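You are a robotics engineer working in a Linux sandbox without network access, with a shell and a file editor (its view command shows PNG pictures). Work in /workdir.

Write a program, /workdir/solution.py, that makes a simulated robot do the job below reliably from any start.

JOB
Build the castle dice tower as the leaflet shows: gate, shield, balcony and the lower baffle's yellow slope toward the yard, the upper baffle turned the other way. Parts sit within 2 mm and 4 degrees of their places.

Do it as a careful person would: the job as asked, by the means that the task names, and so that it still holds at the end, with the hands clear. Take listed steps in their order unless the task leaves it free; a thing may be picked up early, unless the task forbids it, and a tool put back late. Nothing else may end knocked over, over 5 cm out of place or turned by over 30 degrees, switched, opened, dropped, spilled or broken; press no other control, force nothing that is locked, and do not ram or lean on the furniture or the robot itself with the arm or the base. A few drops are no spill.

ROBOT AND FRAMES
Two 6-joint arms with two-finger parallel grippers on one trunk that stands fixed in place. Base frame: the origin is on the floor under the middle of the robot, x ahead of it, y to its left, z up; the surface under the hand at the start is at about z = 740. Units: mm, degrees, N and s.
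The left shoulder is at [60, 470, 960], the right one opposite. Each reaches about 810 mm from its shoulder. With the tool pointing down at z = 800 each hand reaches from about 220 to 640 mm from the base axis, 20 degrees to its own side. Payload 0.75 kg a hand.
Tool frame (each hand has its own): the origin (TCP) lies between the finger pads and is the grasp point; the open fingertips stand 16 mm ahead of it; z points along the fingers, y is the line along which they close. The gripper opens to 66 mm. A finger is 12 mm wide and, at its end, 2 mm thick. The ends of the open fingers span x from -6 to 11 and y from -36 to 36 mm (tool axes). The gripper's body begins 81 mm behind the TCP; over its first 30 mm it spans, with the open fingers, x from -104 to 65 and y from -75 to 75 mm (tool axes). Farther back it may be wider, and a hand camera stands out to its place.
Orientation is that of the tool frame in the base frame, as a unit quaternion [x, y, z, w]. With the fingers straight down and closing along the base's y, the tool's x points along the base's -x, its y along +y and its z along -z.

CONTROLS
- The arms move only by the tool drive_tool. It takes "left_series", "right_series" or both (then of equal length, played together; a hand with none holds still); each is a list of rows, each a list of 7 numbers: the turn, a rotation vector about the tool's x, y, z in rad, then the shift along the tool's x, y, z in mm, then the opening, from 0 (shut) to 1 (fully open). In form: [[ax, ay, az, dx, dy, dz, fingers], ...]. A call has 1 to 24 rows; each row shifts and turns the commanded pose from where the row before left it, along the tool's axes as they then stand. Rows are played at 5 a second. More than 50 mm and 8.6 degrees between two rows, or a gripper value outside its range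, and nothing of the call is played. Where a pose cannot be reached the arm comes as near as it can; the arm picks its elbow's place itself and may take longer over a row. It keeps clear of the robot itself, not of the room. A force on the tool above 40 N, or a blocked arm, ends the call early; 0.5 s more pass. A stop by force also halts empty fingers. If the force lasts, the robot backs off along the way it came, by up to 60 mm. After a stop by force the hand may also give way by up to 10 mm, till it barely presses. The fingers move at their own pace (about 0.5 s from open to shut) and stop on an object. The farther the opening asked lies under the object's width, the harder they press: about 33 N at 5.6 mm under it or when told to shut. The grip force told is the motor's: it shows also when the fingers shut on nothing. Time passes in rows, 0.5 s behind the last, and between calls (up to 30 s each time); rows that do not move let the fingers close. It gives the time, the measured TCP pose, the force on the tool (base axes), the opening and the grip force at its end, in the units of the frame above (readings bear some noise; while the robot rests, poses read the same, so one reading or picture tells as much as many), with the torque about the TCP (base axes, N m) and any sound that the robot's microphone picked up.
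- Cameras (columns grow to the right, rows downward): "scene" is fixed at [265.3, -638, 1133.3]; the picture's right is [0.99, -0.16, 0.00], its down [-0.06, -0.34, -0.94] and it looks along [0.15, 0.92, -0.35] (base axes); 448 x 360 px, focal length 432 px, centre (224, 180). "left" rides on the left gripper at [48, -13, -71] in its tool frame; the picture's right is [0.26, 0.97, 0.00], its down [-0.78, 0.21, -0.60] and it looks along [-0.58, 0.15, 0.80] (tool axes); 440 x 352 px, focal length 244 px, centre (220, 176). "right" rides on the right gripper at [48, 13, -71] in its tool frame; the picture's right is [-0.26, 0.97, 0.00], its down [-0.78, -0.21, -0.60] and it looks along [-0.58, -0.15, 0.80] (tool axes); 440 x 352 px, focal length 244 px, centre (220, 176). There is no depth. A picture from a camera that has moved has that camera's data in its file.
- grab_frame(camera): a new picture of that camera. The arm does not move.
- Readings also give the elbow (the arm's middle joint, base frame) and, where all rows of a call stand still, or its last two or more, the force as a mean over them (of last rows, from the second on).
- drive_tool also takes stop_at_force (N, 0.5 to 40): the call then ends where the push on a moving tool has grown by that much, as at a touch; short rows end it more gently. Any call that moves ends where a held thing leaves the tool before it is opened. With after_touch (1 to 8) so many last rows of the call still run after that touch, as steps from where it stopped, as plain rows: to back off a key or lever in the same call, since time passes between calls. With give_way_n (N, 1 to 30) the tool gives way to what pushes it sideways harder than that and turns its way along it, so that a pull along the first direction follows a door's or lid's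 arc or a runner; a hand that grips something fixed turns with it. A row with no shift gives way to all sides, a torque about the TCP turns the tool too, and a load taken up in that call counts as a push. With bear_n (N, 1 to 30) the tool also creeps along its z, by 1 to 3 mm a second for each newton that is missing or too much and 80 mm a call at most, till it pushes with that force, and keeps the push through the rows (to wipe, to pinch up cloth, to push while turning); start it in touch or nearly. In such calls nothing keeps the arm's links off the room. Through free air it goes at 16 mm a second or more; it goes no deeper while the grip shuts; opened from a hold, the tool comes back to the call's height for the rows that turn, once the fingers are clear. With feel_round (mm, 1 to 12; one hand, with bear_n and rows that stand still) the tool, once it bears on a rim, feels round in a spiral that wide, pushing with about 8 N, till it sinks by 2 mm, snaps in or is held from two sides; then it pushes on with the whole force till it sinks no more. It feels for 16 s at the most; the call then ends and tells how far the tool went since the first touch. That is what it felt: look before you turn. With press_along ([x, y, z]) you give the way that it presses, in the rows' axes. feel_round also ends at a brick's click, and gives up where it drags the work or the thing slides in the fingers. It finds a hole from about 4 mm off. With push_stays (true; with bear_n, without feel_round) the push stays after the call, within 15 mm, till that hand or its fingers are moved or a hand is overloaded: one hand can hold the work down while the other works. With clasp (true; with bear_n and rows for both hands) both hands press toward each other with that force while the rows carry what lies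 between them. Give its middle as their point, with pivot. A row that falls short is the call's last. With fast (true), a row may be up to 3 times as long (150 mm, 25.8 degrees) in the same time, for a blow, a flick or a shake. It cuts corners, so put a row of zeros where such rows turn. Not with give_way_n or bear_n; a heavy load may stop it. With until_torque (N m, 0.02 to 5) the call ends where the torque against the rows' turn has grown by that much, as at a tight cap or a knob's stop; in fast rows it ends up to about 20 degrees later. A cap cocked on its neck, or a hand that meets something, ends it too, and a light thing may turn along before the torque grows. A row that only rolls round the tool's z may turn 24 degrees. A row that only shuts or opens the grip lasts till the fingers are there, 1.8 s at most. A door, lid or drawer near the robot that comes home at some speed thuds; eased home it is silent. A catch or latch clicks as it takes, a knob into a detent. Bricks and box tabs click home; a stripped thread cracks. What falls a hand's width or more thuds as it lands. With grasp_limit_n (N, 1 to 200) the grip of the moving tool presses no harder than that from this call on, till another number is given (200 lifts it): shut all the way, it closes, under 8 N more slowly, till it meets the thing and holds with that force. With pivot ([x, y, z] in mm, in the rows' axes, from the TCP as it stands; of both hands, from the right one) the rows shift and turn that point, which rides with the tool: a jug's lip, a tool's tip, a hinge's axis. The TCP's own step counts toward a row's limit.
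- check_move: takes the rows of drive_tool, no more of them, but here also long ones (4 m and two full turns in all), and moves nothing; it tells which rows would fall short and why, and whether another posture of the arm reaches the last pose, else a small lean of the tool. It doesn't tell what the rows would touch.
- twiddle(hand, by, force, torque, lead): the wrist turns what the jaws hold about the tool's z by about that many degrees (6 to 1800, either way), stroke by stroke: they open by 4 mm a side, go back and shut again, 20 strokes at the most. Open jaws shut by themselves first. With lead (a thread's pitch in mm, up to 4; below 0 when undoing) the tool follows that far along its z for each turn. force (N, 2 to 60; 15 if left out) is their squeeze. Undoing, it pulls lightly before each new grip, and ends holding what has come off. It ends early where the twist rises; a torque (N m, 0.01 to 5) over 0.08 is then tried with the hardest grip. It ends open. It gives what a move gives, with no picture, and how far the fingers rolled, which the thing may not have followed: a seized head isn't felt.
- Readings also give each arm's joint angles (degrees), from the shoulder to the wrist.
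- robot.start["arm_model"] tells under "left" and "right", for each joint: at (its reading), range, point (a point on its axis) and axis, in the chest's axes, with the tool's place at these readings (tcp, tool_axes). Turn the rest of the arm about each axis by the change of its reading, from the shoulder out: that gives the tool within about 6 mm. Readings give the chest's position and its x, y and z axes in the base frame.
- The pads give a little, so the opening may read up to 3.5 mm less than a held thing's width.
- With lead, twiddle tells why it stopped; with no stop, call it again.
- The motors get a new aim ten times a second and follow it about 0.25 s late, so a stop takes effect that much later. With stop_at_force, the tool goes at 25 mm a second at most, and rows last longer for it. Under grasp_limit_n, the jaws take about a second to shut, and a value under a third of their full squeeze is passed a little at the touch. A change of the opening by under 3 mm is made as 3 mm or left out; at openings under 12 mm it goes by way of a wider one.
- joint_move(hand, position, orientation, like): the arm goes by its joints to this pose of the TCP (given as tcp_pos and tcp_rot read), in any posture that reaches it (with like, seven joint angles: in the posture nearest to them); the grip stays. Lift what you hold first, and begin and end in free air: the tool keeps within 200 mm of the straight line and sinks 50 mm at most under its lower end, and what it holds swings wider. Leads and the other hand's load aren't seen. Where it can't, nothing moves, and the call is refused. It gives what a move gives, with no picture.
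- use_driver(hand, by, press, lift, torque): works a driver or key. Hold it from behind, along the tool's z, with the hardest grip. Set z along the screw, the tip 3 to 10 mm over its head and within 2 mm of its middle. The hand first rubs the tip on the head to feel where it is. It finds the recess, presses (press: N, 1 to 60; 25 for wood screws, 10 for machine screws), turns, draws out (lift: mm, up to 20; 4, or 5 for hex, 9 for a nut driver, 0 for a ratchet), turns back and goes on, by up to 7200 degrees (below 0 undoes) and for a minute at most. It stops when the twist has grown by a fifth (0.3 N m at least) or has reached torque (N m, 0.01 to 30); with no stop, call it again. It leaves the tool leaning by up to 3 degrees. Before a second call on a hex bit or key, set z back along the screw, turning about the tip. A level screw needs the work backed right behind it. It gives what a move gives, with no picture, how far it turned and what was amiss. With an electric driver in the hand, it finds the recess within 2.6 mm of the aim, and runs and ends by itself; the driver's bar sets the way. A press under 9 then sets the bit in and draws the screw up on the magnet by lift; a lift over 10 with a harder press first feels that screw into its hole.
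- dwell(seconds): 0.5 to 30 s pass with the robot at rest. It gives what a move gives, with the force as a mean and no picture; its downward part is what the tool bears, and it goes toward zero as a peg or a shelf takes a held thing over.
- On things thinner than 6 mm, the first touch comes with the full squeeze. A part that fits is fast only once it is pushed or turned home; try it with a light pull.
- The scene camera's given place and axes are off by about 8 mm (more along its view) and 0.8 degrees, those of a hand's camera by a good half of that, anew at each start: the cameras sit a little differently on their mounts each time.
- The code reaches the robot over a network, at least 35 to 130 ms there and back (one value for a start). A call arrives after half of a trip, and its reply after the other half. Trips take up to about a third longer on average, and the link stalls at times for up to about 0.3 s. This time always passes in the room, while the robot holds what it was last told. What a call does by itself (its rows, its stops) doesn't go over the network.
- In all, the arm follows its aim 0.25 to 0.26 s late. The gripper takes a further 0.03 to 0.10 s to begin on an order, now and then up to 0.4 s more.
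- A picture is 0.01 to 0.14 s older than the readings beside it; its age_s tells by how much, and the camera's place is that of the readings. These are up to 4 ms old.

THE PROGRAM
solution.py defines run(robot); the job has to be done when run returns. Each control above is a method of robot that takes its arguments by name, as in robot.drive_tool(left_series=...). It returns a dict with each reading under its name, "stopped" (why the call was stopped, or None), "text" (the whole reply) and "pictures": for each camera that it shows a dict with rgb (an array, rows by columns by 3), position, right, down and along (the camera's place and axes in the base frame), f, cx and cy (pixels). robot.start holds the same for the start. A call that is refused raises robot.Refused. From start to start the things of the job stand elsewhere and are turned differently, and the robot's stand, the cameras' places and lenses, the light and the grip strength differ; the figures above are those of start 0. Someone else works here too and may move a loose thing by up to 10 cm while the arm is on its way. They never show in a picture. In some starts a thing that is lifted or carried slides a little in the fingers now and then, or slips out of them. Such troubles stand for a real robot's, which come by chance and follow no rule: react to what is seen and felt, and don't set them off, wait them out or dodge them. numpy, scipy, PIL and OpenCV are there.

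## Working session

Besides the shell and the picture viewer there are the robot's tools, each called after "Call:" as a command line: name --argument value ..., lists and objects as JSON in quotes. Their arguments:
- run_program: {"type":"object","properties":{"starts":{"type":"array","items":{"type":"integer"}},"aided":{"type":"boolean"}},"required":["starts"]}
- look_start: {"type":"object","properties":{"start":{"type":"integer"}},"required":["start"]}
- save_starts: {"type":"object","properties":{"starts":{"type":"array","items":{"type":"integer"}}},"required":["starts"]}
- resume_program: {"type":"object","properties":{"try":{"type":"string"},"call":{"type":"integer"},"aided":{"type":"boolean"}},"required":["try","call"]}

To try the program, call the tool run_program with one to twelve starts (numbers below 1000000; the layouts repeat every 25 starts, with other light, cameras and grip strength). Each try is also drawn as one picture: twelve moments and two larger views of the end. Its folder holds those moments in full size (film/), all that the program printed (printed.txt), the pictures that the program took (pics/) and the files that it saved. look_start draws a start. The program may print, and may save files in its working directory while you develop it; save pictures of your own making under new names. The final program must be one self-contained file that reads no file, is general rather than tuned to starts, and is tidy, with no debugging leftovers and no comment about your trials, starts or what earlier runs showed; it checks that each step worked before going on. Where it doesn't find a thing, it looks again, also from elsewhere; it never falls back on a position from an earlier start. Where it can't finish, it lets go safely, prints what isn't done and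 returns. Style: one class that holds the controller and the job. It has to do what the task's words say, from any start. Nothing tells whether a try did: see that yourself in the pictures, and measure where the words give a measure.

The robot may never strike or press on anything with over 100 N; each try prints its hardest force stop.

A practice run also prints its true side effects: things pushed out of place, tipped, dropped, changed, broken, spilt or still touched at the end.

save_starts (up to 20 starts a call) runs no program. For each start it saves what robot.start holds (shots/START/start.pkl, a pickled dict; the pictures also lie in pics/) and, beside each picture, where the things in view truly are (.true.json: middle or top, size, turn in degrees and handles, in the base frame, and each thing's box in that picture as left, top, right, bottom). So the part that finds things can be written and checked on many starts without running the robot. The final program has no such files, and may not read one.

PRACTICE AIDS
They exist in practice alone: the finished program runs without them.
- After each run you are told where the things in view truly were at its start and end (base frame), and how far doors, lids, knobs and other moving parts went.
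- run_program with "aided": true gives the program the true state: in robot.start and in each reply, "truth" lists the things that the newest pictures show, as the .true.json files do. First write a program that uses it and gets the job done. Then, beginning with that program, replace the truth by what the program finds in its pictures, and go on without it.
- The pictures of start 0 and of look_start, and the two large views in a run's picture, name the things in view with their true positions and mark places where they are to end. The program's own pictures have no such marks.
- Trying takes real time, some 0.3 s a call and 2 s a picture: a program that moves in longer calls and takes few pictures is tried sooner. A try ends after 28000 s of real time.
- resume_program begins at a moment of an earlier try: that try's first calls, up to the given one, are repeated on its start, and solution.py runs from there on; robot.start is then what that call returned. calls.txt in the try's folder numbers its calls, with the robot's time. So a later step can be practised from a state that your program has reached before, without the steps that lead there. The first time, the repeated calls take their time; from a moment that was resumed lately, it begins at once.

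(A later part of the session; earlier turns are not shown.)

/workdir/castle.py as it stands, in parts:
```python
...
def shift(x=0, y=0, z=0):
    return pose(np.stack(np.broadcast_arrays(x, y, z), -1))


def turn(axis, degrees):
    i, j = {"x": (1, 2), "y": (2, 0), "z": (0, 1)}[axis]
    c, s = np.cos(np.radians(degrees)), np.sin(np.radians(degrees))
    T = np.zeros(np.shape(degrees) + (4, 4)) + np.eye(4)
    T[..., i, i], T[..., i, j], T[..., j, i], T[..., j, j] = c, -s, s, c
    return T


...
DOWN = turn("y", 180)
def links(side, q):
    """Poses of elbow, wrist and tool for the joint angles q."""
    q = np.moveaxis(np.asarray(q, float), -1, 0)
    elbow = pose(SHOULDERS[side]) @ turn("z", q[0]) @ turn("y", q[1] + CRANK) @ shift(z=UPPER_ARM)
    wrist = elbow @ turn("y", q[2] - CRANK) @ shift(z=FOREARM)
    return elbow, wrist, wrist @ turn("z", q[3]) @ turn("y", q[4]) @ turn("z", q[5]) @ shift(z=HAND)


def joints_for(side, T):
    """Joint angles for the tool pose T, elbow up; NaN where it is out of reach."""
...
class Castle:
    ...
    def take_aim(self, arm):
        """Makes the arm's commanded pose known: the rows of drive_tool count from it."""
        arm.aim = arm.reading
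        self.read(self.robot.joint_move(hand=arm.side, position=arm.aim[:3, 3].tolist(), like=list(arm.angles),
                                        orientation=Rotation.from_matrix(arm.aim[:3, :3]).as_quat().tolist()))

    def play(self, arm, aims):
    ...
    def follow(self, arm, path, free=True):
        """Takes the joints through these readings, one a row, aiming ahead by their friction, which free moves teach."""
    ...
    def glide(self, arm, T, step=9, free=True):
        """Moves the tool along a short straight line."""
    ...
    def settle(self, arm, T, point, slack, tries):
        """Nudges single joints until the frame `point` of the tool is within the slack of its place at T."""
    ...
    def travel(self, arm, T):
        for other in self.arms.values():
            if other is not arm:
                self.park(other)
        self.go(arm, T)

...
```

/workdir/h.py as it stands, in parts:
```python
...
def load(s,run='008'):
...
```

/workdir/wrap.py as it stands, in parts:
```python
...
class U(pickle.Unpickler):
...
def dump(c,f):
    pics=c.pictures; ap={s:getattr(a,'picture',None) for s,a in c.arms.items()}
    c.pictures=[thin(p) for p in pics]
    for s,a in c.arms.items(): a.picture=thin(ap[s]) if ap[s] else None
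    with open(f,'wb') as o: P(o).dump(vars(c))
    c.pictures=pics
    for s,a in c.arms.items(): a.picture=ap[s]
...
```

View /workdir/tmp/a.png

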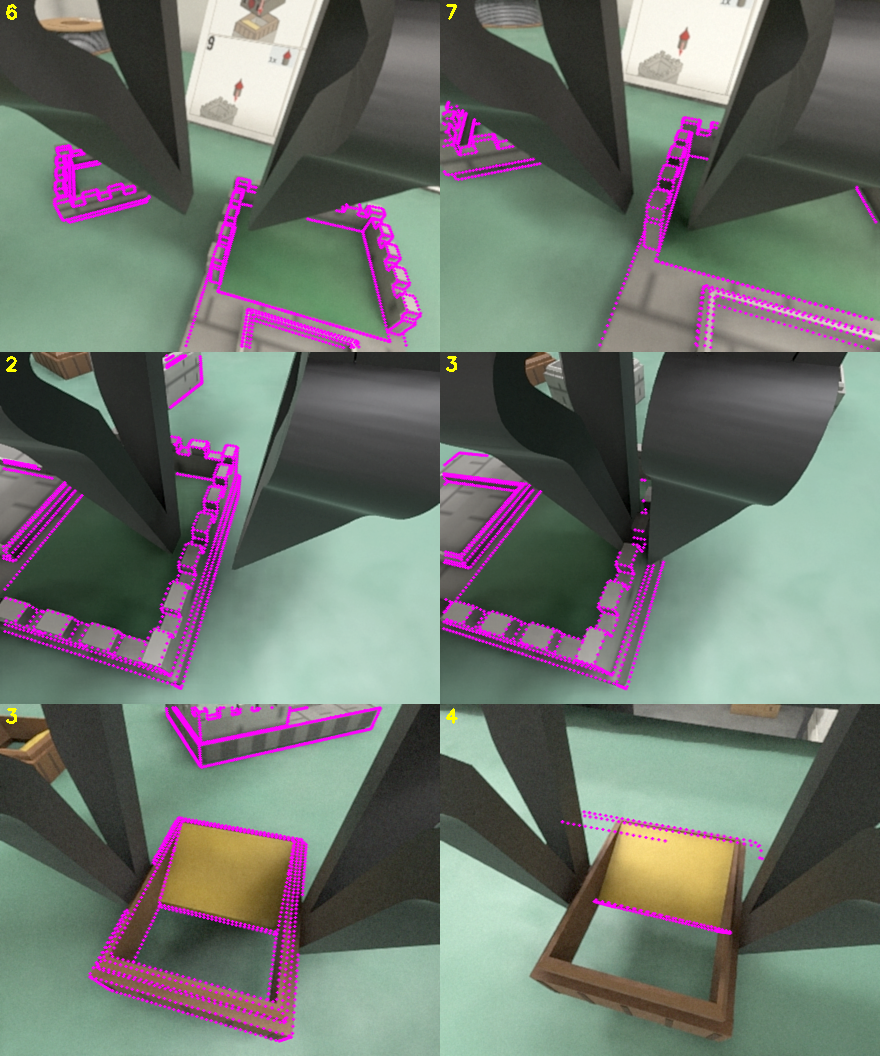

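```bash
cd /workdir && sed -n '/putting the ramp/,/no proper/p' runs/017_start2/log.txt | tail -24 | cut -c1-140; echo; sed -n '/putting the ramp/,/the gate doesn/p' runs/017_start4/log.txt | grep "hover\|seen\|placed\|putt"| cut -c1-140; echo; sed -n '/putting the ramp/,/the baffle doesn/p' runs/017_start5/log.txt | grep "hover\|seen\|placed\|putt"| cut -c1-140; grep -B4 "TROUBLE the yard" runs/017_start4/log.txt | cut -c1-140 | head -12
```

```text
  [169 264s] look36 held 0.59 [ 0.67 -0.12 -0.31 -0.2   0.36  0.17]
  [172 270s] look37 held 0.5 [ 0.73  0.11  0.99  0.3  -2.91 -0.1 ]
  [172 270s]      yard found 0.54 0.9 914 [-0.18  1.74 -0.39  0.18  0.07  0.02]
  [175 273s] look38 held 0.57 [-0.06  0.34  0.28  0.1  -0.36 -0.17]
  [175 273s]      yard found 0.61 0.96 374 [ 0.56 -0.02 -0.58 -0.11  0.02  0.15]
  [185 282s]   settle 10 [-0.73 -1.82 -1.01  0.14 -0.28  0.38] > [ 0.68 -1.51 -3.69  0.14 -0.29  0.06] 1.4
  [185 282s] hover 1.4 [-0.49  0.83  8.44  0.82  0.03  0.06]
  [186 283s] down [ 0.4  -1.1   1.31  0.41 -0.21  0.08]
  [187 283s] look39 held 0.57 [-0.07  0.09  0.02  0.   -0.36  0.07]
  [187 283s]      yard found 0.59 0.97 366 [ 0.02 -0.53 -0.52 -0.19 -0.05  0.23]
  [187 283s] seen [ 0.39 -0.39  1.26  0.77 -0.22 -0.17]
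  [190 287s] look40
  [190 287s]      yard found 0.55 0.95 1130 [-0.    0.36 -0.57  0.28 -0.03 -0.21]
  [190 287s]      ramp found 0.52 0.96 615 [ 0.44  0.11  2.76  1.8   1.18 -0.01]
  [190 287s] placed found [ 0.34 -0.21  2.6   1.68  1.1   0.13]
[190 287s 422r] TROUBLE the ramp doesn't sit right
[190 287s 423r] moving the ramp with the left hand
  [193 291s] look41
  [193 291s]      ramp found 0.56 0.96 572 [ 0.01 -0.01  0.01 -0.15  0.56  0.11]
  [194 292s]   settle 0 [ 0.18  0.33 -0.83 -0.09  0.03  0.04] > [ 0.18  0.33 -0.83 -0.09  0.03  0.04] 0.39
  [195 294s]   settle 0 [ 0.19  0.55 -0.18 -0.19 -0.07 -0.1 ] > [ 0.19  0.55 -0.18 -0.19 -0.07 -0.1 ] 0.51
  [196 294s] look42
  [196 294s]      ramp found 0.52 0.94 592 [-0.27 -0.5  -1.78 -1.11  0.55  0.52]
[198 297s 436r] TROUBLE no proper grip on the ramp

[99 143s 197r] putting the ramp on with the left hand
  [126 171s] hover 0.98 [-0.88  2.51 12.87  0.46  0.48 -0.01]
  [128 173s] seen [-1.68  1.82  6.73  0.38  0.44 -0.29]
  [135 178s] hover 0.4 [-1.32  2.44 12.43  0.82  0.45 -0.06]
  [137 180s] seen [ 0.23 -0.43  1.22 -0.11  0.13  0.13]
  [140 184s] placed found [ 0.07 -0.52  1.53 -0.41 -0.05  0.28]
[140 184s 258r] putting the gate on with the left hand
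  [161 208s] hover 1.15 [-0.8   1.4  11.66  0.54  1.02  0.  ]
  [163 209s] seen [-0.25  0.74  5.41  0.13  0.61 -0.06]
  [168 214s] hover 1.04 [-0.92  1.94  9.98  0.86  0.47 -0.06]
  [170 215s] seen [-0.29 -0.18  5.05  0.36 -0.11 -0.06]
  [174 219s] hover 0.99 [-1.06  1.61 10.15  0.55  0.53 -0.03]
  [176 221s] seen [-0.26  0.21  5.14  0.14  0.08 -0.14]
  [185 229s] hover 0.66 [-1.04  2.18 11.62  1.13  0.19  0.24]
  [187 230s] seen [ 0.08  1.14  4.64  0.49 -0.28  0.22]
  [194 236s] hover 0.7 [-1.17  2.57 12.81  0.73  0.89  0.2 ]
  [196 238s] seen [-0.24  2.02  5.19  0.17  0.28  0.17]

[83 107s 156r] putting the ramp on with the left hand
  [104 130s] hover 0.62 [ 1.19 -1.99 11.71 -1.07 -0.33 -0.06]
  [106 132s] seen [-0.57  0.25  4.71 -0.84 -0.1   0.3 ]
  [117 141s] hover 1.47 [ 1.39 -2.83 12.52  0.1   0.66  0.11]
  [119 143s] seen [-0.54  0.99  2.4   0.66  1.12 -0.1 ]
  [130 153s] hover 0.62 [ 1.22 -2.4  12.03 -0.95  0.1  -0.12]
  [132 154s] seen [-0.65  0.86  1.8  -0.52  0.47  0.15]
  [135 159s] placed found [-0.23  0.39  1.06 -0.93  0.59 -0.03]
[135 159s 237r] putting the gate on with the left hand
  [160 186s] hover 1.57 [ 1.3  -1.2  11.94 -1.35  0.02 -0.23]
  [162 188s] seen [ 1.57 -0.1   5.42 -0.93  0.12 -0.17]
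  [168 192s] hover 0.73 [ 1.27 -2.11 12.7  -0.3  -0.42 -0.12]
  [170 194s] seen [ 0.52 -0.62  4.98  0.51 -0.28 -0.46]
  [176 199s] hover 0.86 [ 0.7  -2.04 11.4  -0.88 -0.77 -0.13]
  [178 201s] seen [-1.77  0.52  4.47  0.19 -0.34 -0.27]
  [189 210s] hover 1.45 [ 0.6  -2.22 12.41 -1.14 -0.13  0.18]
  [191 212s] seen [ 0.86 -0.5   5.23 -0.41 -0.19 -0.15]
  [202 222s] hover 1.41 [ 0.47 -1.79 11.24 -0.97  0.3  -0.14]
  [204 223s] seen [-1.65 -0.24  5.02 -0.11  0.54 -0.04]
[213 238s 369r] putting the gate on with the left hand
  [228 254s] hover 0.55 [ 0.97 -2.55 12.32 -0.85 -0.24  0.07]
  [230 256s] seen [-0.2   0.21  4.83 -0.13  0.42 -0.01]
  [240 265s] hover 1.22 [ 0.73 -2.75 12.37 -1.03 -0.43 -0.1 ]
  [242 267s] seen [ 1.3  -1.18  5.19 -0.42 -0.56 -0.23]
  [246 270s] hover 0.7 [ 0.91 -1.43 11.15 -0.28 -0.15  0.15]
  [248 272s] seen [-1.08  3.49 -2.11  0.94  0.46  0.56]
  [253 278s] seen [-0.27 -0.22 -0.02  0.25  0.45  0.1 ]
  [256 282s] placed found [ 0.86 -0.72  0.22 -0.41 -1.31 -0.1 ]
[256 282s 452r] putting the baffle on with the left hand
  [273 305s] hover 0.87 [ 0.31 -1.42 10.51 -0.58 -0.02 -0.19]
  [275 307s] seen [ 0.69 -2.53  5.03 -0.36  0.23 -0.19]
  [281 313s] hover 0.81 [ 0.31 -1.83 10.19 -0.53 -0.32 -0.18]
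  [283 315s] seen [ 1.35  0.04 15.05 64.68 -0.76 -0.03]
  [319 402s] hover 0.94 [-0.05 -1.44 11.27 -0.45 -0.    0.08]
  [320 404s] down [-0.   -1.33  5.71 -0.04 -0.24  0.07]
  [321 404s] look70 held 0.47 [ 0.08 -0.03 -0.12 -0.57  0.81  0.1 ]
  [321 404s]      yard absent 0.43 0.22 2142 [ 0.27 -0.09 -0.69 -0.14 -0.05 -0.27]
[321 404s 622r] TROUBLE the yard isn't where it was
--
  [349 439s] hover 1.19 [-0.94 -1.75 10.81 -1.01  0.28 -0.1 ]
  [350 441s] down [-1.06 -0.24  5.83 -0.52  0.12 -0.1 ]
  [351 441s] look78 held 0.46 [ 0.07  0.01 -0.11 -0.22 -0.29 -0.13]
  [351 441s]      yard absent 0.41 0.21 2125 [ 0.16 -0.57 -0.96 -0.4  -0.16 -0.32]
[351 441s 687r] TROUBLE the yard isn't where it was
--
```

```bash
cd /workdir && cat > desc.py <<'E'
import re,sys,glob,numpy as np
np.set_printoptions(suppress=True,precision=1,linewidth=200,floatmode='fixed')
def vec(l): return np.array(re.findall(r'-?\d+\.\d*',l[l.rindex('['):]),float)
for f in sum([sorted(glob.glob(f'runs/{a}*/log.txt')) for a in sys.argv[1:]],[]):
    for l in open(f):
        if 'putting' in l: kind=l.split('the ')[1].split()[0]+' '+l.split()[-2][0]
        if '] hover' in l: h=vec(l)
        if '] down' in l: d=vec(l)
        if '] seen' in l and h is not None:
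            s=vec(l); print(f[5:17],kind,h[[0,1,2,5]],d[:3],s[[0,1,2,5]]); h=None
E
python desc.py 017_start4 017_start5 | grep -v "gate\|ramp"; python desc.py 017_start5 | grep "gate"
```

```text
017_start4/l baffle r [-1.1 -1.5 10.8  0.1] [-0.1  0.9  0.5] [ 0.2  0.7  0.5 -0.1]
017_start4/l shield r [-0.7 -0.9  8.6 -0.1] [1.0 0.8 0.9] [ 1.1  0.7  0.8 -0.1]
017_start4/l baffle l [ 0.9 -1.9 12.3 -0.2] [-1.0  0.2 -0.1] [-0.5  0.1 -0.1 -0.4]
017_start4/l balcony r [-0.5 -1.0  8.7  0.1] [-1.1 -0.7  5.5] [-1.0 -0.8  5.5  0.1]
017_start4/l balcony r [-0.5 -1.1 10.4 -0.2] [0.8 1.0 0.5] [ 1.2  1.9  0.7 -0.1]
017_start4/l crown r [ 0.1 -0.8 10.2  0.1] [ 0.4 -0.6  2.6] [0.3 0.5 2.5 0.4]
017_start4/l crown r [-0.9 -0.8 10.9  0.3] [-0.9 -1.2  4.6] [-0.7 -1.1  4.5 -0.1]
017_start4/l crown r [-0.1 -1.2 11.9 -0.3] [-0.4 -0.3  4.6] [-0.8 -0.3  4.8  0.1]
017_start4/l crown r [-0.6 -0.9 11.5 -0.3] [ 1.1  0.6 -0.3] [ 1.2  0.4 -0.5 -0.4]
017_start4/l turret l [ 0.2 -0.3 11.9  0.1] [-1.2  0.1 -0.8] [-1.1 -0.1 -0.9  0.2]
017_start5/l baffle l [ 0.3 -1.4 10.5 -0.2] [ 0.9 -2.3  5.2] [ 0.7 -2.5  5.0 -0.2]
017_start5/l baffle l [ 0.3 -1.8 10.2 -0.2] [ 1.9 -3.1  5.6] [ 1.4  0.0 15.1 -0.0]
017_start5/l gate l [ 1.3 -1.2 11.9 -0.2] [ 1.2 -0.3  5.4] [ 1.6 -0.1  5.4 -0.2]
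017_start5/l gate l [ 1.3 -2.1 12.7 -0.1] [ 0.5 -0.7  5.0] [ 0.5 -0.6  5.0 -0.5]
017_start5/l gate l [ 0.7 -2.0 11.4 -0.1] [-1.5  0.3  4.6] [-1.8  0.5  4.5 -0.3]
017_start5/l gate l [ 0.6 -2.2 12.4  0.2] [ 0.6 -0.6  5.2] [ 0.9 -0.5  5.2 -0.1]
017_start5/l gate l [ 0.5 -1.8 11.2 -0.1] [-1.7 -0.6  5.0] [-1.6 -0.2  5.0 -0.0]
017_start5/l gate l [ 1.0 -2.5 12.3  0.1] [0.1 0.3 4.9] [-0.2  0.2  4.8 -0.0]
017_start5/l gate l [ 0.7 -2.8 12.4 -0.1] [ 1.2 -0.9  5.1] [ 1.3 -1.2  5.2 -0.2]
017_start5/l gate l [ 0.9 -1.4 11.2  0.1] [-1.4  2.9 -2.2] [-1.1  3.5 -2.1  0.6]
```

```bash
cd /workdir && cat > drive.py <<'E'
rng=np.random.default_rng(int(time.time())); rec=[]
for side in ('left','right'):
    arm=c.arms[side]; c.take_aim(arm)
for side in ('left','right'):
    arm=c.arms[side]
    base=shift(300,0,930)@turn('z',60 if side=='left' else -40)@DOWN
    c.travel(arm,base)
    for i in range(36):
        T=shift(*rng.uniform(-8,8,2),0)@base
        c.glide(arm,shift(z=10)@T); c.glide(arm,T)
        Castle.settle(c,arm,T,np.eye(4),np.array([.5,.5,3,1.2,1.2,.8]),3)
        q0=arm.q; lag0=arm.q-joints_for(side,arm.aim); mode=i%3
        if mode:
            mid=arm.lag.mean(0); mid[1]=lag0[1]
            if mode==1: c.play(arm,[links(side,arm.q-mid)[2]]*2)
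        q1=arm.q
        path=arm.q+np.linspace(0,1,7)[1:,None]*[0,0.8,0,0,0,0]
        if mode:
            mid[1]=arm.lag[0,1]; c.play(arm,links(side,path-mid)[2])
        else: c.follow(arm,path)
        rec.append((side,mode,q1-q0,arm.q-q1,lag0,arm.lag.copy()))
pickle.dump(rec,open('rec.pkl','wb'))
E
```

```text
(no output)
```

Call:
run_program --starts '[5,4]' --aided true

```text
start 5: the program ran to its end; ended at 474 s after 430 calls; force stops 0; side effects: none; picture: runs/018_start5/film.png
truly, at the start (base frame, mm): castle courtyard middle [561.0, 202.0, 754.0], turned -72.0 degrees; beige ramp middle [329.0, 141.0, 755.0], turned 69.0 degrees; gate storey middle [287.0, 242.0, 762.0], turned -134.0 degrees; baffle floor middle [487.0, 389.0, 750.0], turned 138.0 degrees; shield storey middle [422.0, -75.0, 756.0], turned -178.0 degrees; baffle floor middle [607.0, 410.0, 750.0], turned 126.0 degrees; balcony storey middle [506.0, -147.0, 756.0], turned 57.0 degrees; battlements middle [440.0, 24.0, 755.0], turned 7.0 degrees; red roofed turret middle [322.0, -101.0, 758.0], turned 145.0 degrees
truly, at the end (base frame, mm): castle courtyard middle [561.0, 202.0, 754.0], turned -72.0 degrees; beige ramp middle [329.0, 141.0, 755.0], turned 69.0 degrees; gate storey middle [287.0, 242.0, 762.0], turned -134.0 degrees; baffle floor middle [487.0, 389.0, 750.0], turned 138.0 degrees; shield storey middle [422.0, -75.0, 756.0], turned -178.0 degrees; baffle floor middle [607.0, 410.0, 750.0], turned 126.0 degrees; balcony storey middle [506.0, -147.0, 756.0], turned 57.0 degrees; battlements middle [440.0, 24.0, 755.0], turned 7.0 degrees; red roofed turret middle [322.0, -101.0, 758.0], turned 145.0 degrees
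calls 430 real 463 members []

start 4: the program ran to its end; ended at 409 s after 374 calls; force stops 0; side effects: none; picture: runs/018_start4/film.png
truly, at the start (base frame, mm): castle courtyard middle [356.0, 58.0, 754.0], turned 174.0 degrees; beige ramp middle [589.0, 313.0, 755.0], turned -98.0 degrees; gate storey middle [478.0, 212.0, 762.0], turned 88.0 degrees; baffle floor middle [449.0, -74.0, 750.0], turned 88.0 degrees; shield storey middle [407.0, -207.0, 756.0], turned 111.0 degrees; baffle floor middle [644.0, 237.0, 750.0], turned 88.0 degrees; balcony storey middle [598.0, -228.0, 756.0], turned 82.0 degrees; battlements middle [561.0, -56.0, 755.0], turned 163.0 degrees; red roofed turret middle [446.0, 30.0, 758.0], turned 38.0 degrees
truly, at the end (base frame, mm): castle courtyard middle [356.0, 58.0, 754.0], turned 174.0 degrees; beige ramp middle [589.0, 313.0, 755.0], turned -98.0 degrees; gate storey middle [478.0, 212.0, 762.0], turned 88.0 degrees; baffle floor middle [449.0, -74.0, 750.0], turned 88.0 degrees; shield storey middle [407.0, -207.0, 756.0], turned 111.0 degrees; baffle floor middle [644.0, 237.0, 750.0], turned 88.0 degrees; balcony storey middle [598.0, -228.0, 756.0], turned 82.0 degrees; battlements middle [561.0, -56.0, 755.0], turned 163.0 degrees; red roofed turret middle [446.0, 30.0, 758.0], turned 38.0 degrees
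calls 374 real 402 members []
```

```bash
cd /workdir && python - <<'E'
from h import *
for s in (5,4):
    rec=pickle.load(open(f'runs/018_start{s}/rec.pkl','rb'))
    for side in ('left','right'):
        for mode in range(3):
            r=[x for x in rec if x[0]==side and x[1]==mode]
            a=np.array([x[2] for x in r]); b=np.array([x[3] for x in r])
            print(s,side,mode,'centre rms',np.sqrt((a**2).mean(0)),'desc mean',b.mean(0),'sd',b.std(0))
        print('   lag',r[-1][5][0],r[-1][5][1])
rec=pickle.load(open(f'runs/018_start5/rec.pkl','rb'))
for x in rec[:12]: print(x[1],x[4],x[2],x[3])
E
```

```text
5 left 0 centre rms [0. 0. 0. 0. 0. 0.] desc mean [ 0.01  0.8   0.22 -0.04 -0.17  0.02] sd [0.06 0.25 0.33 0.16 0.32 0.1 ]
5 left 1 centre rms [0.04 0.26 0.39 0.09 0.23 0.08] desc mean [-0.01  0.84  0.5   0.02 -0.22 -0.04] sd [0.05 0.17 0.35 0.07 0.21 0.09]
5 left 2 centre rms [0. 0. 0. 0. 0. 0.] desc mean [ 0.01  0.89  0.56  0.01 -0.16  0.05] sd [0.03 0.28 0.39 0.09 0.18 0.07]
   lag [-0.77 -1.64  0.75 -0.16 -0.9  -0.95] [-0.32  1.2   1.4   0.01 -0.73 -0.53]
5 right 0 centre rms [0. 0. 0. 0. 0. 0.] desc mean [ 0.02  0.86  0.08  0.08 -0.06  0.  ] sd [0.09 0.16 0.44 0.14 0.22 0.1 ]
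5 right 1 centre rms [0.04 0.14 0.21 0.09 0.23 0.07] desc mean [ 0.    0.72  0.22 -0.02 -0.16  0.01] sd [0.03 0.16 0.17 0.05 0.23 0.03]
5 right 2 centre rms [0. 0. 0. 0. 0. 0.] desc mean [ 0.    0.76  0.21 -0.04 -0.2   0.03] sd [0.03 0.18 0.15 0.09 0.12 0.07]
   lag [ 0.38 -0.65 -0.11 -0.39  0.21  0.57] [0.67 2.21 1.34 0.01 0.66 0.83]
4 left 0 centre rms [0. 0. 0. 0. 0. 0.] desc mean [-0.01  0.72  0.33  0.02 -0.29  0.04] sd [0.03 0.25 0.41 0.13 0.31 0.12]
4 left 1 centre rms [0.05 0.24 0.16 0.12 0.14 0.06] desc mean [-0.02  0.66  0.27 -0.02 -0.23 -0.02] sd [0.02 0.12 0.14 0.11 0.13 0.04]
4 left 2 centre rms [0. 0. 0. 0. 0. 0.] desc mean [-0.02  0.71  0.27  0.01 -0.18 -0.03] sd [0.03 0.19 0.16 0.07 0.16 0.05]
   lag [-0.9  -0.7   0.75 -0.23 -0.46 -1.1 ] [-0.57  1.81  1.4   0.13 -0.3  -0.61]
4 right 0 centre rms [0. 0. 0. 0. 0. 0.] desc mean [-0.    0.73  0.1   0.   -0.17 -0.04] sd [0.04 0.22 0.28 0.08 0.21 0.16]
4 right 1 centre rms [0.03 0.14 0.12 0.07 0.21 0.07] desc mean [-0.    0.76  0.08  0.02 -0.12 -0.  ] sd [0.04 0.2  0.13 0.07 0.17 0.05]
4 right 2 centre rms [0. 0. 0. 0. 0. 0.] desc mean [-0.    0.69  0.17 -0.02 -0.18  0.05] sd [0.03 0.17 0.18 0.07 0.13 0.09]
   lag [ 0.38 -0.32  0.05 -0.37  0.22  0.54] [0.66 2.16 1.06 0.08 0.83 0.75]
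0 [ 0.14  2.31  0.54 -0.24 -0.45  0.37] [0. 0. 0. 0. 0. 0.] [-0.03  1.09  0.38  0.16  0.14 -0.05]
1 [-0.12  2.48  0.44  0.02 -0.04 -0.27] [ 0.03 -0.   -0.04 -0.12  0.03  0.04] [-0.18  1.1   0.08  0.07 -0.38 -0.19]
2 [-0.09 -0.41  1.38 -0.11 -0.68 -0.06] [0. 0. 0. 0. 0. 0.] [-0.04  0.96  0.11  0.08 -0.38  0.01]
0 [-0.    2.63 -0.07  0.08 -0.03 -0.15] [0. 0. 0. 0. 0. 0.] [ 0.    1.2   0.33  0.03 -0.03  0.  ]
1 [-0.22  0.35  0.8   0.4  -0.02 -0.27] [ 0.02  0.01 -0.01 -0.11 -0.12  0.03] [-0.03  0.68  0.14 -0.04 -0.13 -0.13]
2 [-0.04  0.03  1.56  0.03 -0.45 -0.1 ] [0. 0. 0. 0. 0. 0.] [ 0.03  0.67 -0.03 -0.02 -0.18  0.04]
0 [-0.31  2.32 -0.03  0.2   0.48 -0.39] [0. 0. 0. 0. 0. 0.] [ 0.19  0.36  1.02 -0.15 -0.82  0.3 ]
1 [-0.05  2.52  0.43 -0.04 -0.18  0.16] [ 0.05 -0.09  0.01 -0.11 -0.03  0.16] [-0.    0.61  0.26  0.09 -0.07 -0.16]
2 [ 0.07  2.71 -0.08 -0.01  0.35  0.12] [0. 0. 0. 0. 0. 0.] [-0.01  0.63  0.2   0.19 -0.01 -0.03]
0 [-0.14 -0.17  1.38  0.   -0.16  0.22] [0. 0. 0. 0. 0. 0.] [ 0.01  0.84 -0.12 -0.02 -0.26 -0.14]
1 [ 0.    2.19  0.6  -0.07 -0.36 -0.2 ] [-0.03 -0.41  0.3   0.01 -0.12 -0.03] [ 0.    1.    0.11  0.17  0.05 -0.02]
2 [-0.22  2.19  1.5   0.14 -0.25 -0.05] [0. 0. 0. 0. 0. 0.] [ 0.01  0.57  0.25  0.08 -0.02  0.  ]
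```

```bash
cd /workdir && python - <<'E'
from h import *
rec=pickle.load(open(f'runs/018_start5/rec.pkl','rb'))
for x in rec[:36:3]: print(x[4],x[5][0],x[5][1],x[3])
print()
for x in rec[36::4]: print(x[4],x[5][0],x[5][1],x[3])
E
```

```text
[ 0.14  2.31  0.54 -0.24 -0.45  0.37] [-0.12 -0.    0.05 -0.2  -0.06 -0.22] [0.22 2.5  0.61 0.5  0.29 0.39] [-0.03  1.09  0.38  0.16  0.14 -0.05]
[-0.    2.63 -0.07  0.08 -0.03 -0.15] [-0.1   0.19 -0.23 -0.15 -0.27 -0.28] [0.12 2.7  1.29 0.09 0.39 0.17] [ 0.    1.2   0.33  0.03 -0.03  0.  ]
[-0.31  2.32 -0.03  0.2   0.48 -0.39] [-0.3   0.03  0.15 -0.01 -0.44 -0.32] [ 0.05  2.31  1.34  0.14  0.29 -0.05] [ 0.19  0.36  1.02 -0.15 -0.82  0.3 ]
[-0.14 -0.17  1.38  0.   -0.16  0.22] [-0.38 -0.07  0.45 -0.17 -0.26 -0.28] [ 0.14  2.56  1.31  0.03 -0.11  0.29] [ 0.01  0.84 -0.12 -0.02 -0.26 -0.14]
[-0.22 -0.32  1.51 -0.02 -0.3  -0.16] [-0.35 -0.43  0.75 -0.25 -0.37 -0.27] [ 0.08  2.22  1.4   0.08 -0.24 -0.01] [ 0.    0.66  0.15 -0.13 -0.48  0.02]
[-0.17  1.51  1.49 -0.16 -0.6  -0.16] [-0.28 -0.61  0.75 -0.21 -0.42 -0.21] [ 0.05  1.64  1.4  -0.01 -0.19  0.03] [ 0.    0.69  0.16  0.05  0.08 -0.01]
[-0.37 -0.82  1.78 -0.21 -0.78 -0.34] [-0.33 -0.85  0.75 -0.2  -0.52 -0.28] [-0.03  1.81  1.4   0.01 -0.06 -0.05] [0.03 0.63 0.1  0.07 0.08 0.02]
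[-0.49  1.91  1.24  0.06 -0.17 -0.43] [-0.51 -0.69  0.75 -0.2  -0.56 -0.45] [-0.06  1.77  1.28  0.13 -0.47 -0.07] [ 0.05  0.72  0.64 -0.16 -0.45  0.07]
[-0.4  -0.94  1.74  0.14 -0.56 -0.32] [-0.62 -1.01  0.75 -0.31 -0.86 -0.49] [-0.12  1.5   1.4   0.1  -0.29 -0.19] [ 0.01  0.58 -0.03 -0.14 -0.1   0.03]
[-0.18  1.08  1.93  0.23 -0.93 -0.26] [-0.63 -0.88  0.75 -0.19 -1.09 -0.71] [-0.09  1.12  1.4   0.11 -0.39 -0.35] [-0.02  1.24 -0.22 -0.4   0.35  0.04]
[-0.39  1.22  1.83 -0.06 -0.68 -0.49] [-0.61 -1.08  0.75 -0.38 -0.89 -0.57] [-0.11  1.34  1.4  -0.   -0.35 -0.4 ] [-0.07  0.72  0.08 -0.03 -0.11  0.03]
[-0.47  1.47  1.62 -0.31 -0.21 -0.69] [-0.73 -0.96  0.75 -0.28 -0.77 -0.58] [-0.27  1.39  1.4   0.   -0.35 -0.44] [-0.    0.85  0.2   0.2  -0.46 -0.04]

[-0.12  2.98 -0.19 -0.11 -0.03  0.  ] [-0.11 -0.08 -0.31 -0.06 -0.27 -0.21] [ 0.02  2.8   0.47  0.28  0.35 -0.12] [ 0.03  1.01  0.69  0.07 -0.31 -0.13]
[-0.02  0.21  0.88 -0.01 -0.02  0.26] [-0.07 -0.02  0.08 -0.04 -0.22 -0.19] [ 0.09  2.8   0.97  0.18 -0.2   0.14] [-0.01  0.81  0.1   0.03 -0.1  -0.01]
[-0.2   0.13  0.63  0.32  0.    0.01] [-0.14  0.12 -0.04 -0.36  0.33 -0.  ] [0.12 2.8  0.53 0.26 0.24 0.13] [-0.    0.71  0.23 -0.07 -0.36  0.  ]
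[ 0.19 -0.36  1.54  0.3  -0.22  0.43] [-0.01 -0.23  0.49 -0.2   0.13  0.2 ] [ 0.27  2.39  1.4   0.1  -0.03  0.46] [-0.01  0.93 -0.32 -0.09  0.07  0.  ]
[0.09 2.4  0.11 0.3  0.03 0.33] [-0.02 -0.15  0.09 -0.18 -0.21  0.23] [0.25 2.58 1.4  0.26 0.2  0.4 ] [ 0.02  0.74 -0.06 -0.09  0.    0.03]
[ 0.3  -0.05  0.46 -0.36  0.38  0.58] [ 0.08 -0.2   0.32 -0.26  0.32  0.4 ] [0.25 2.53 0.88 0.15 0.35 0.35] [-0.06  0.72  0.08  0.15 -0.1  -0.08]
[ 0.48  2.67 -0.34 -0.11  0.83  0.75] [ 0.26 -0.12  0.15 -0.2   0.14  0.46] [0.48 2.53 0.89 0.08 0.34 0.59] [-0.1   1.15  0.84 -0.05 -0.38 -0.1 ]
[ 0.17 -0.88  1.62  0.12  0.03  0.3 ] [ 0.08 -0.66  0.5  -0.26  0.29  0.26] [0.48 2.13 1.37 0.11 0.47 0.65] [ 0.01  0.58  0.4  -0.04 -0.64  0.01]
[ 0.55 -0.26  1.01 -0.04  0.31  0.48] [ 0.2  -0.42  0.67 -0.24  0.07  0.42] [0.7  2.03 1.27 0.06 0.36 0.69] [-0.01  0.83  0.18 -0.14  0.01  0.  ]
```

```bash
cd /workdir && python - <<'E'
from h import *
for s in (5,4):
    rec=pickle.load(open(f'runs/018_start{s}/rec.pkl','rb'))
    for side in ('left','right'):
        base=shift(300,0,930)@turn('z',60 if side=='left' else -40)@DOWN
        q=joints_for(side,base); P=lambda q:(turn('z',-joints_for(side,base)[0])@links(side,q)[2]@shift(z=25))[:3,3]
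        J=np.array([P(q+0.01*e)-P(q) for e in np.eye(6)]).T/0.01
        for mode in range(3):
            b=np.array([x[3] for x in rec if x[0]==side and x[1]==mode]); d=b@J.T
            rad=d[:,0]-d[:,2]*J[0,1]/J[2,1]
            print(s,side,mode,'rad %.2f %.2f tan %.2f %.2f z %.1f %.1f'%(rad.mean(),rad.std(),d[:,1].mean(),d[:,1].std(),d[:,2].mean(),d[:,2].std()),rad.round(1))
print(q,J)
L=pickle.load(open('shots/0/start.pkl','rb')); print(L['left_tcp_pos'],L['left_tcp_rot'],L['left_joint angles'])
E
```

```text
5 left 0 rad -0.21 1.04 tan -0.03 0.74 z -8.5 2.2 [-2.  -1.2 -0.8  1.5  1.3 -0.9 -0.7 -0.7  0.5 -0.5  0.1  1. ]
5 left 1 rad -1.09 1.35 tan -0.04 0.50 z -10.4 2.5 [ 1.2 -0.  -0.8 -0.6 -1.2 -0.6 -0.1 -0.9 -0.7 -3.  -2.3 -4.1]
5 left 2 rad -1.58 1.47 tan 0.15 0.31 z -11.1 3.8 [ 1.1  0.8 -0.7 -0.9 -2.1 -0.5 -2.2 -2.6 -3.4 -1.9 -2.7 -3.7]
5 right 0 rad -0.11 1.37 tan 0.46 1.06 z -8.3 3.4 [-1.5  1.5 -1.5 -2.2  1.   1.7 -0.5  1.6 -1.8 -0.5 -0.1  1.1]
5 right 1 rad -0.23 0.89 tan -0.03 0.14 z -7.8 1.6 [-0.4 -0.  -0.9  0.4  0.8  0.2  0.6 -1.7 -1.6  0.9  0.1 -1.4]
5 right 2 rad -0.07 0.59 tan -0.11 0.25 z -8.1 1.8 [-0.9 -0.8  0.5  0.9  0.1 -0.7  0.1 -0.2  0.7  0.4 -0.8 -0.2]
4 left 0 rad -0.16 1.09 tan -0.03 0.54 z -8.3 2.1 [-1.2  1.4  1.8 -0.5 -1.8 -0.7 -1.1 -0.4  0.  -0.3 -0.5  1.4]
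4 left 1 rad -0.15 0.47 tan -0.24 0.40 z -7.5 0.9 [ 0.9 -0.3  0.  -0.9  0.4 -0.5 -0.4  0.2 -0.4 -0.  -0.  -0.7]
4 left 2 rad -0.34 0.54 tan -0.15 0.25 z -7.9 1.6 [ 0.1 -0.9 -0.   0.1 -0.1 -0.2 -0.3  0.3 -1.2  0.1 -1.4 -0.6]
4 right 0 rad 0.26 0.61 tan -0.01 0.42 z -7.3 1.4 [ 0.1  1.1  0.3  0.1 -0.3  1.4  0.2  0.7 -0.5  0.6 -0.8  0.3]
4 right 1 rad 0.16 0.48 tan 0.03 0.23 z -7.4 1.6 [-0.9  0.6  0.5 -0.4  0.   0.1  0.3  0.7  0.2  0.  -0.2  0.9]
4 right 2 rad 0.01 0.47 tan -0.10 0.25 z -7.3 1.4 [-0.6  0.2  0.   0.4 -0.2  0.5 -0.8 -0.4 -0.2 -0.   0.9  0.3]
[ 62.95  37.3   58.93  -0.    83.77 102.95] [[-0.   -0.96 -4.49  0.   -3.92  0.  ]
 [ 9.21 -0.    0.    3.9   0.    0.  ]
 [ 0.   -9.21 -5.2   0.    0.    0.  ]]
[396.9, 264.8, 1057.1] [0.001, 1.0, 0.004, -0.004] [31.4, 7.2, 0.0, 81.5, 0.0, 91.9, 31.2]
```

```bash
cd /workdir && python - <<'E'
from wrap import *
D={'left':[],'right':[]}
for f in sorted(glob.glob('runs/017_start4/look*.pkl')):
    d=U(open(f,'rb')).load(); a=d['raw'].arm; D[a.side].append((a.q,a.angles))
for s in D:
    q=np.array([x[0] for x in D[s]]); an=np.array([x[1] for x in D[s]])[:,[0,1,3,4,5,6]]
    sg=np.sign([np.corrcoef(q[:,j],an[:,j])[0,1] for j in range(6)]); e=q-an*sg
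    print(s,sg,e.mean(0),e.std(0),np.abs(np.array([x[1] for x in D[s]])[:,2]).max())
E
```

```text
left [-1.  1.  1. -1.  1. -1.] [-0.   -0.08  0.11  0.01 -0.03 -0.05] [0.04 0.06 0.1  0.06 0.1  0.07] 0.0
right [1. 1. 1. 1. 1. 1.] [ 0.   -0.08  0.08  0.   -0.01  0.05] [0.04 0.06 0.08 0.07 0.09 0.07] 0.0
```

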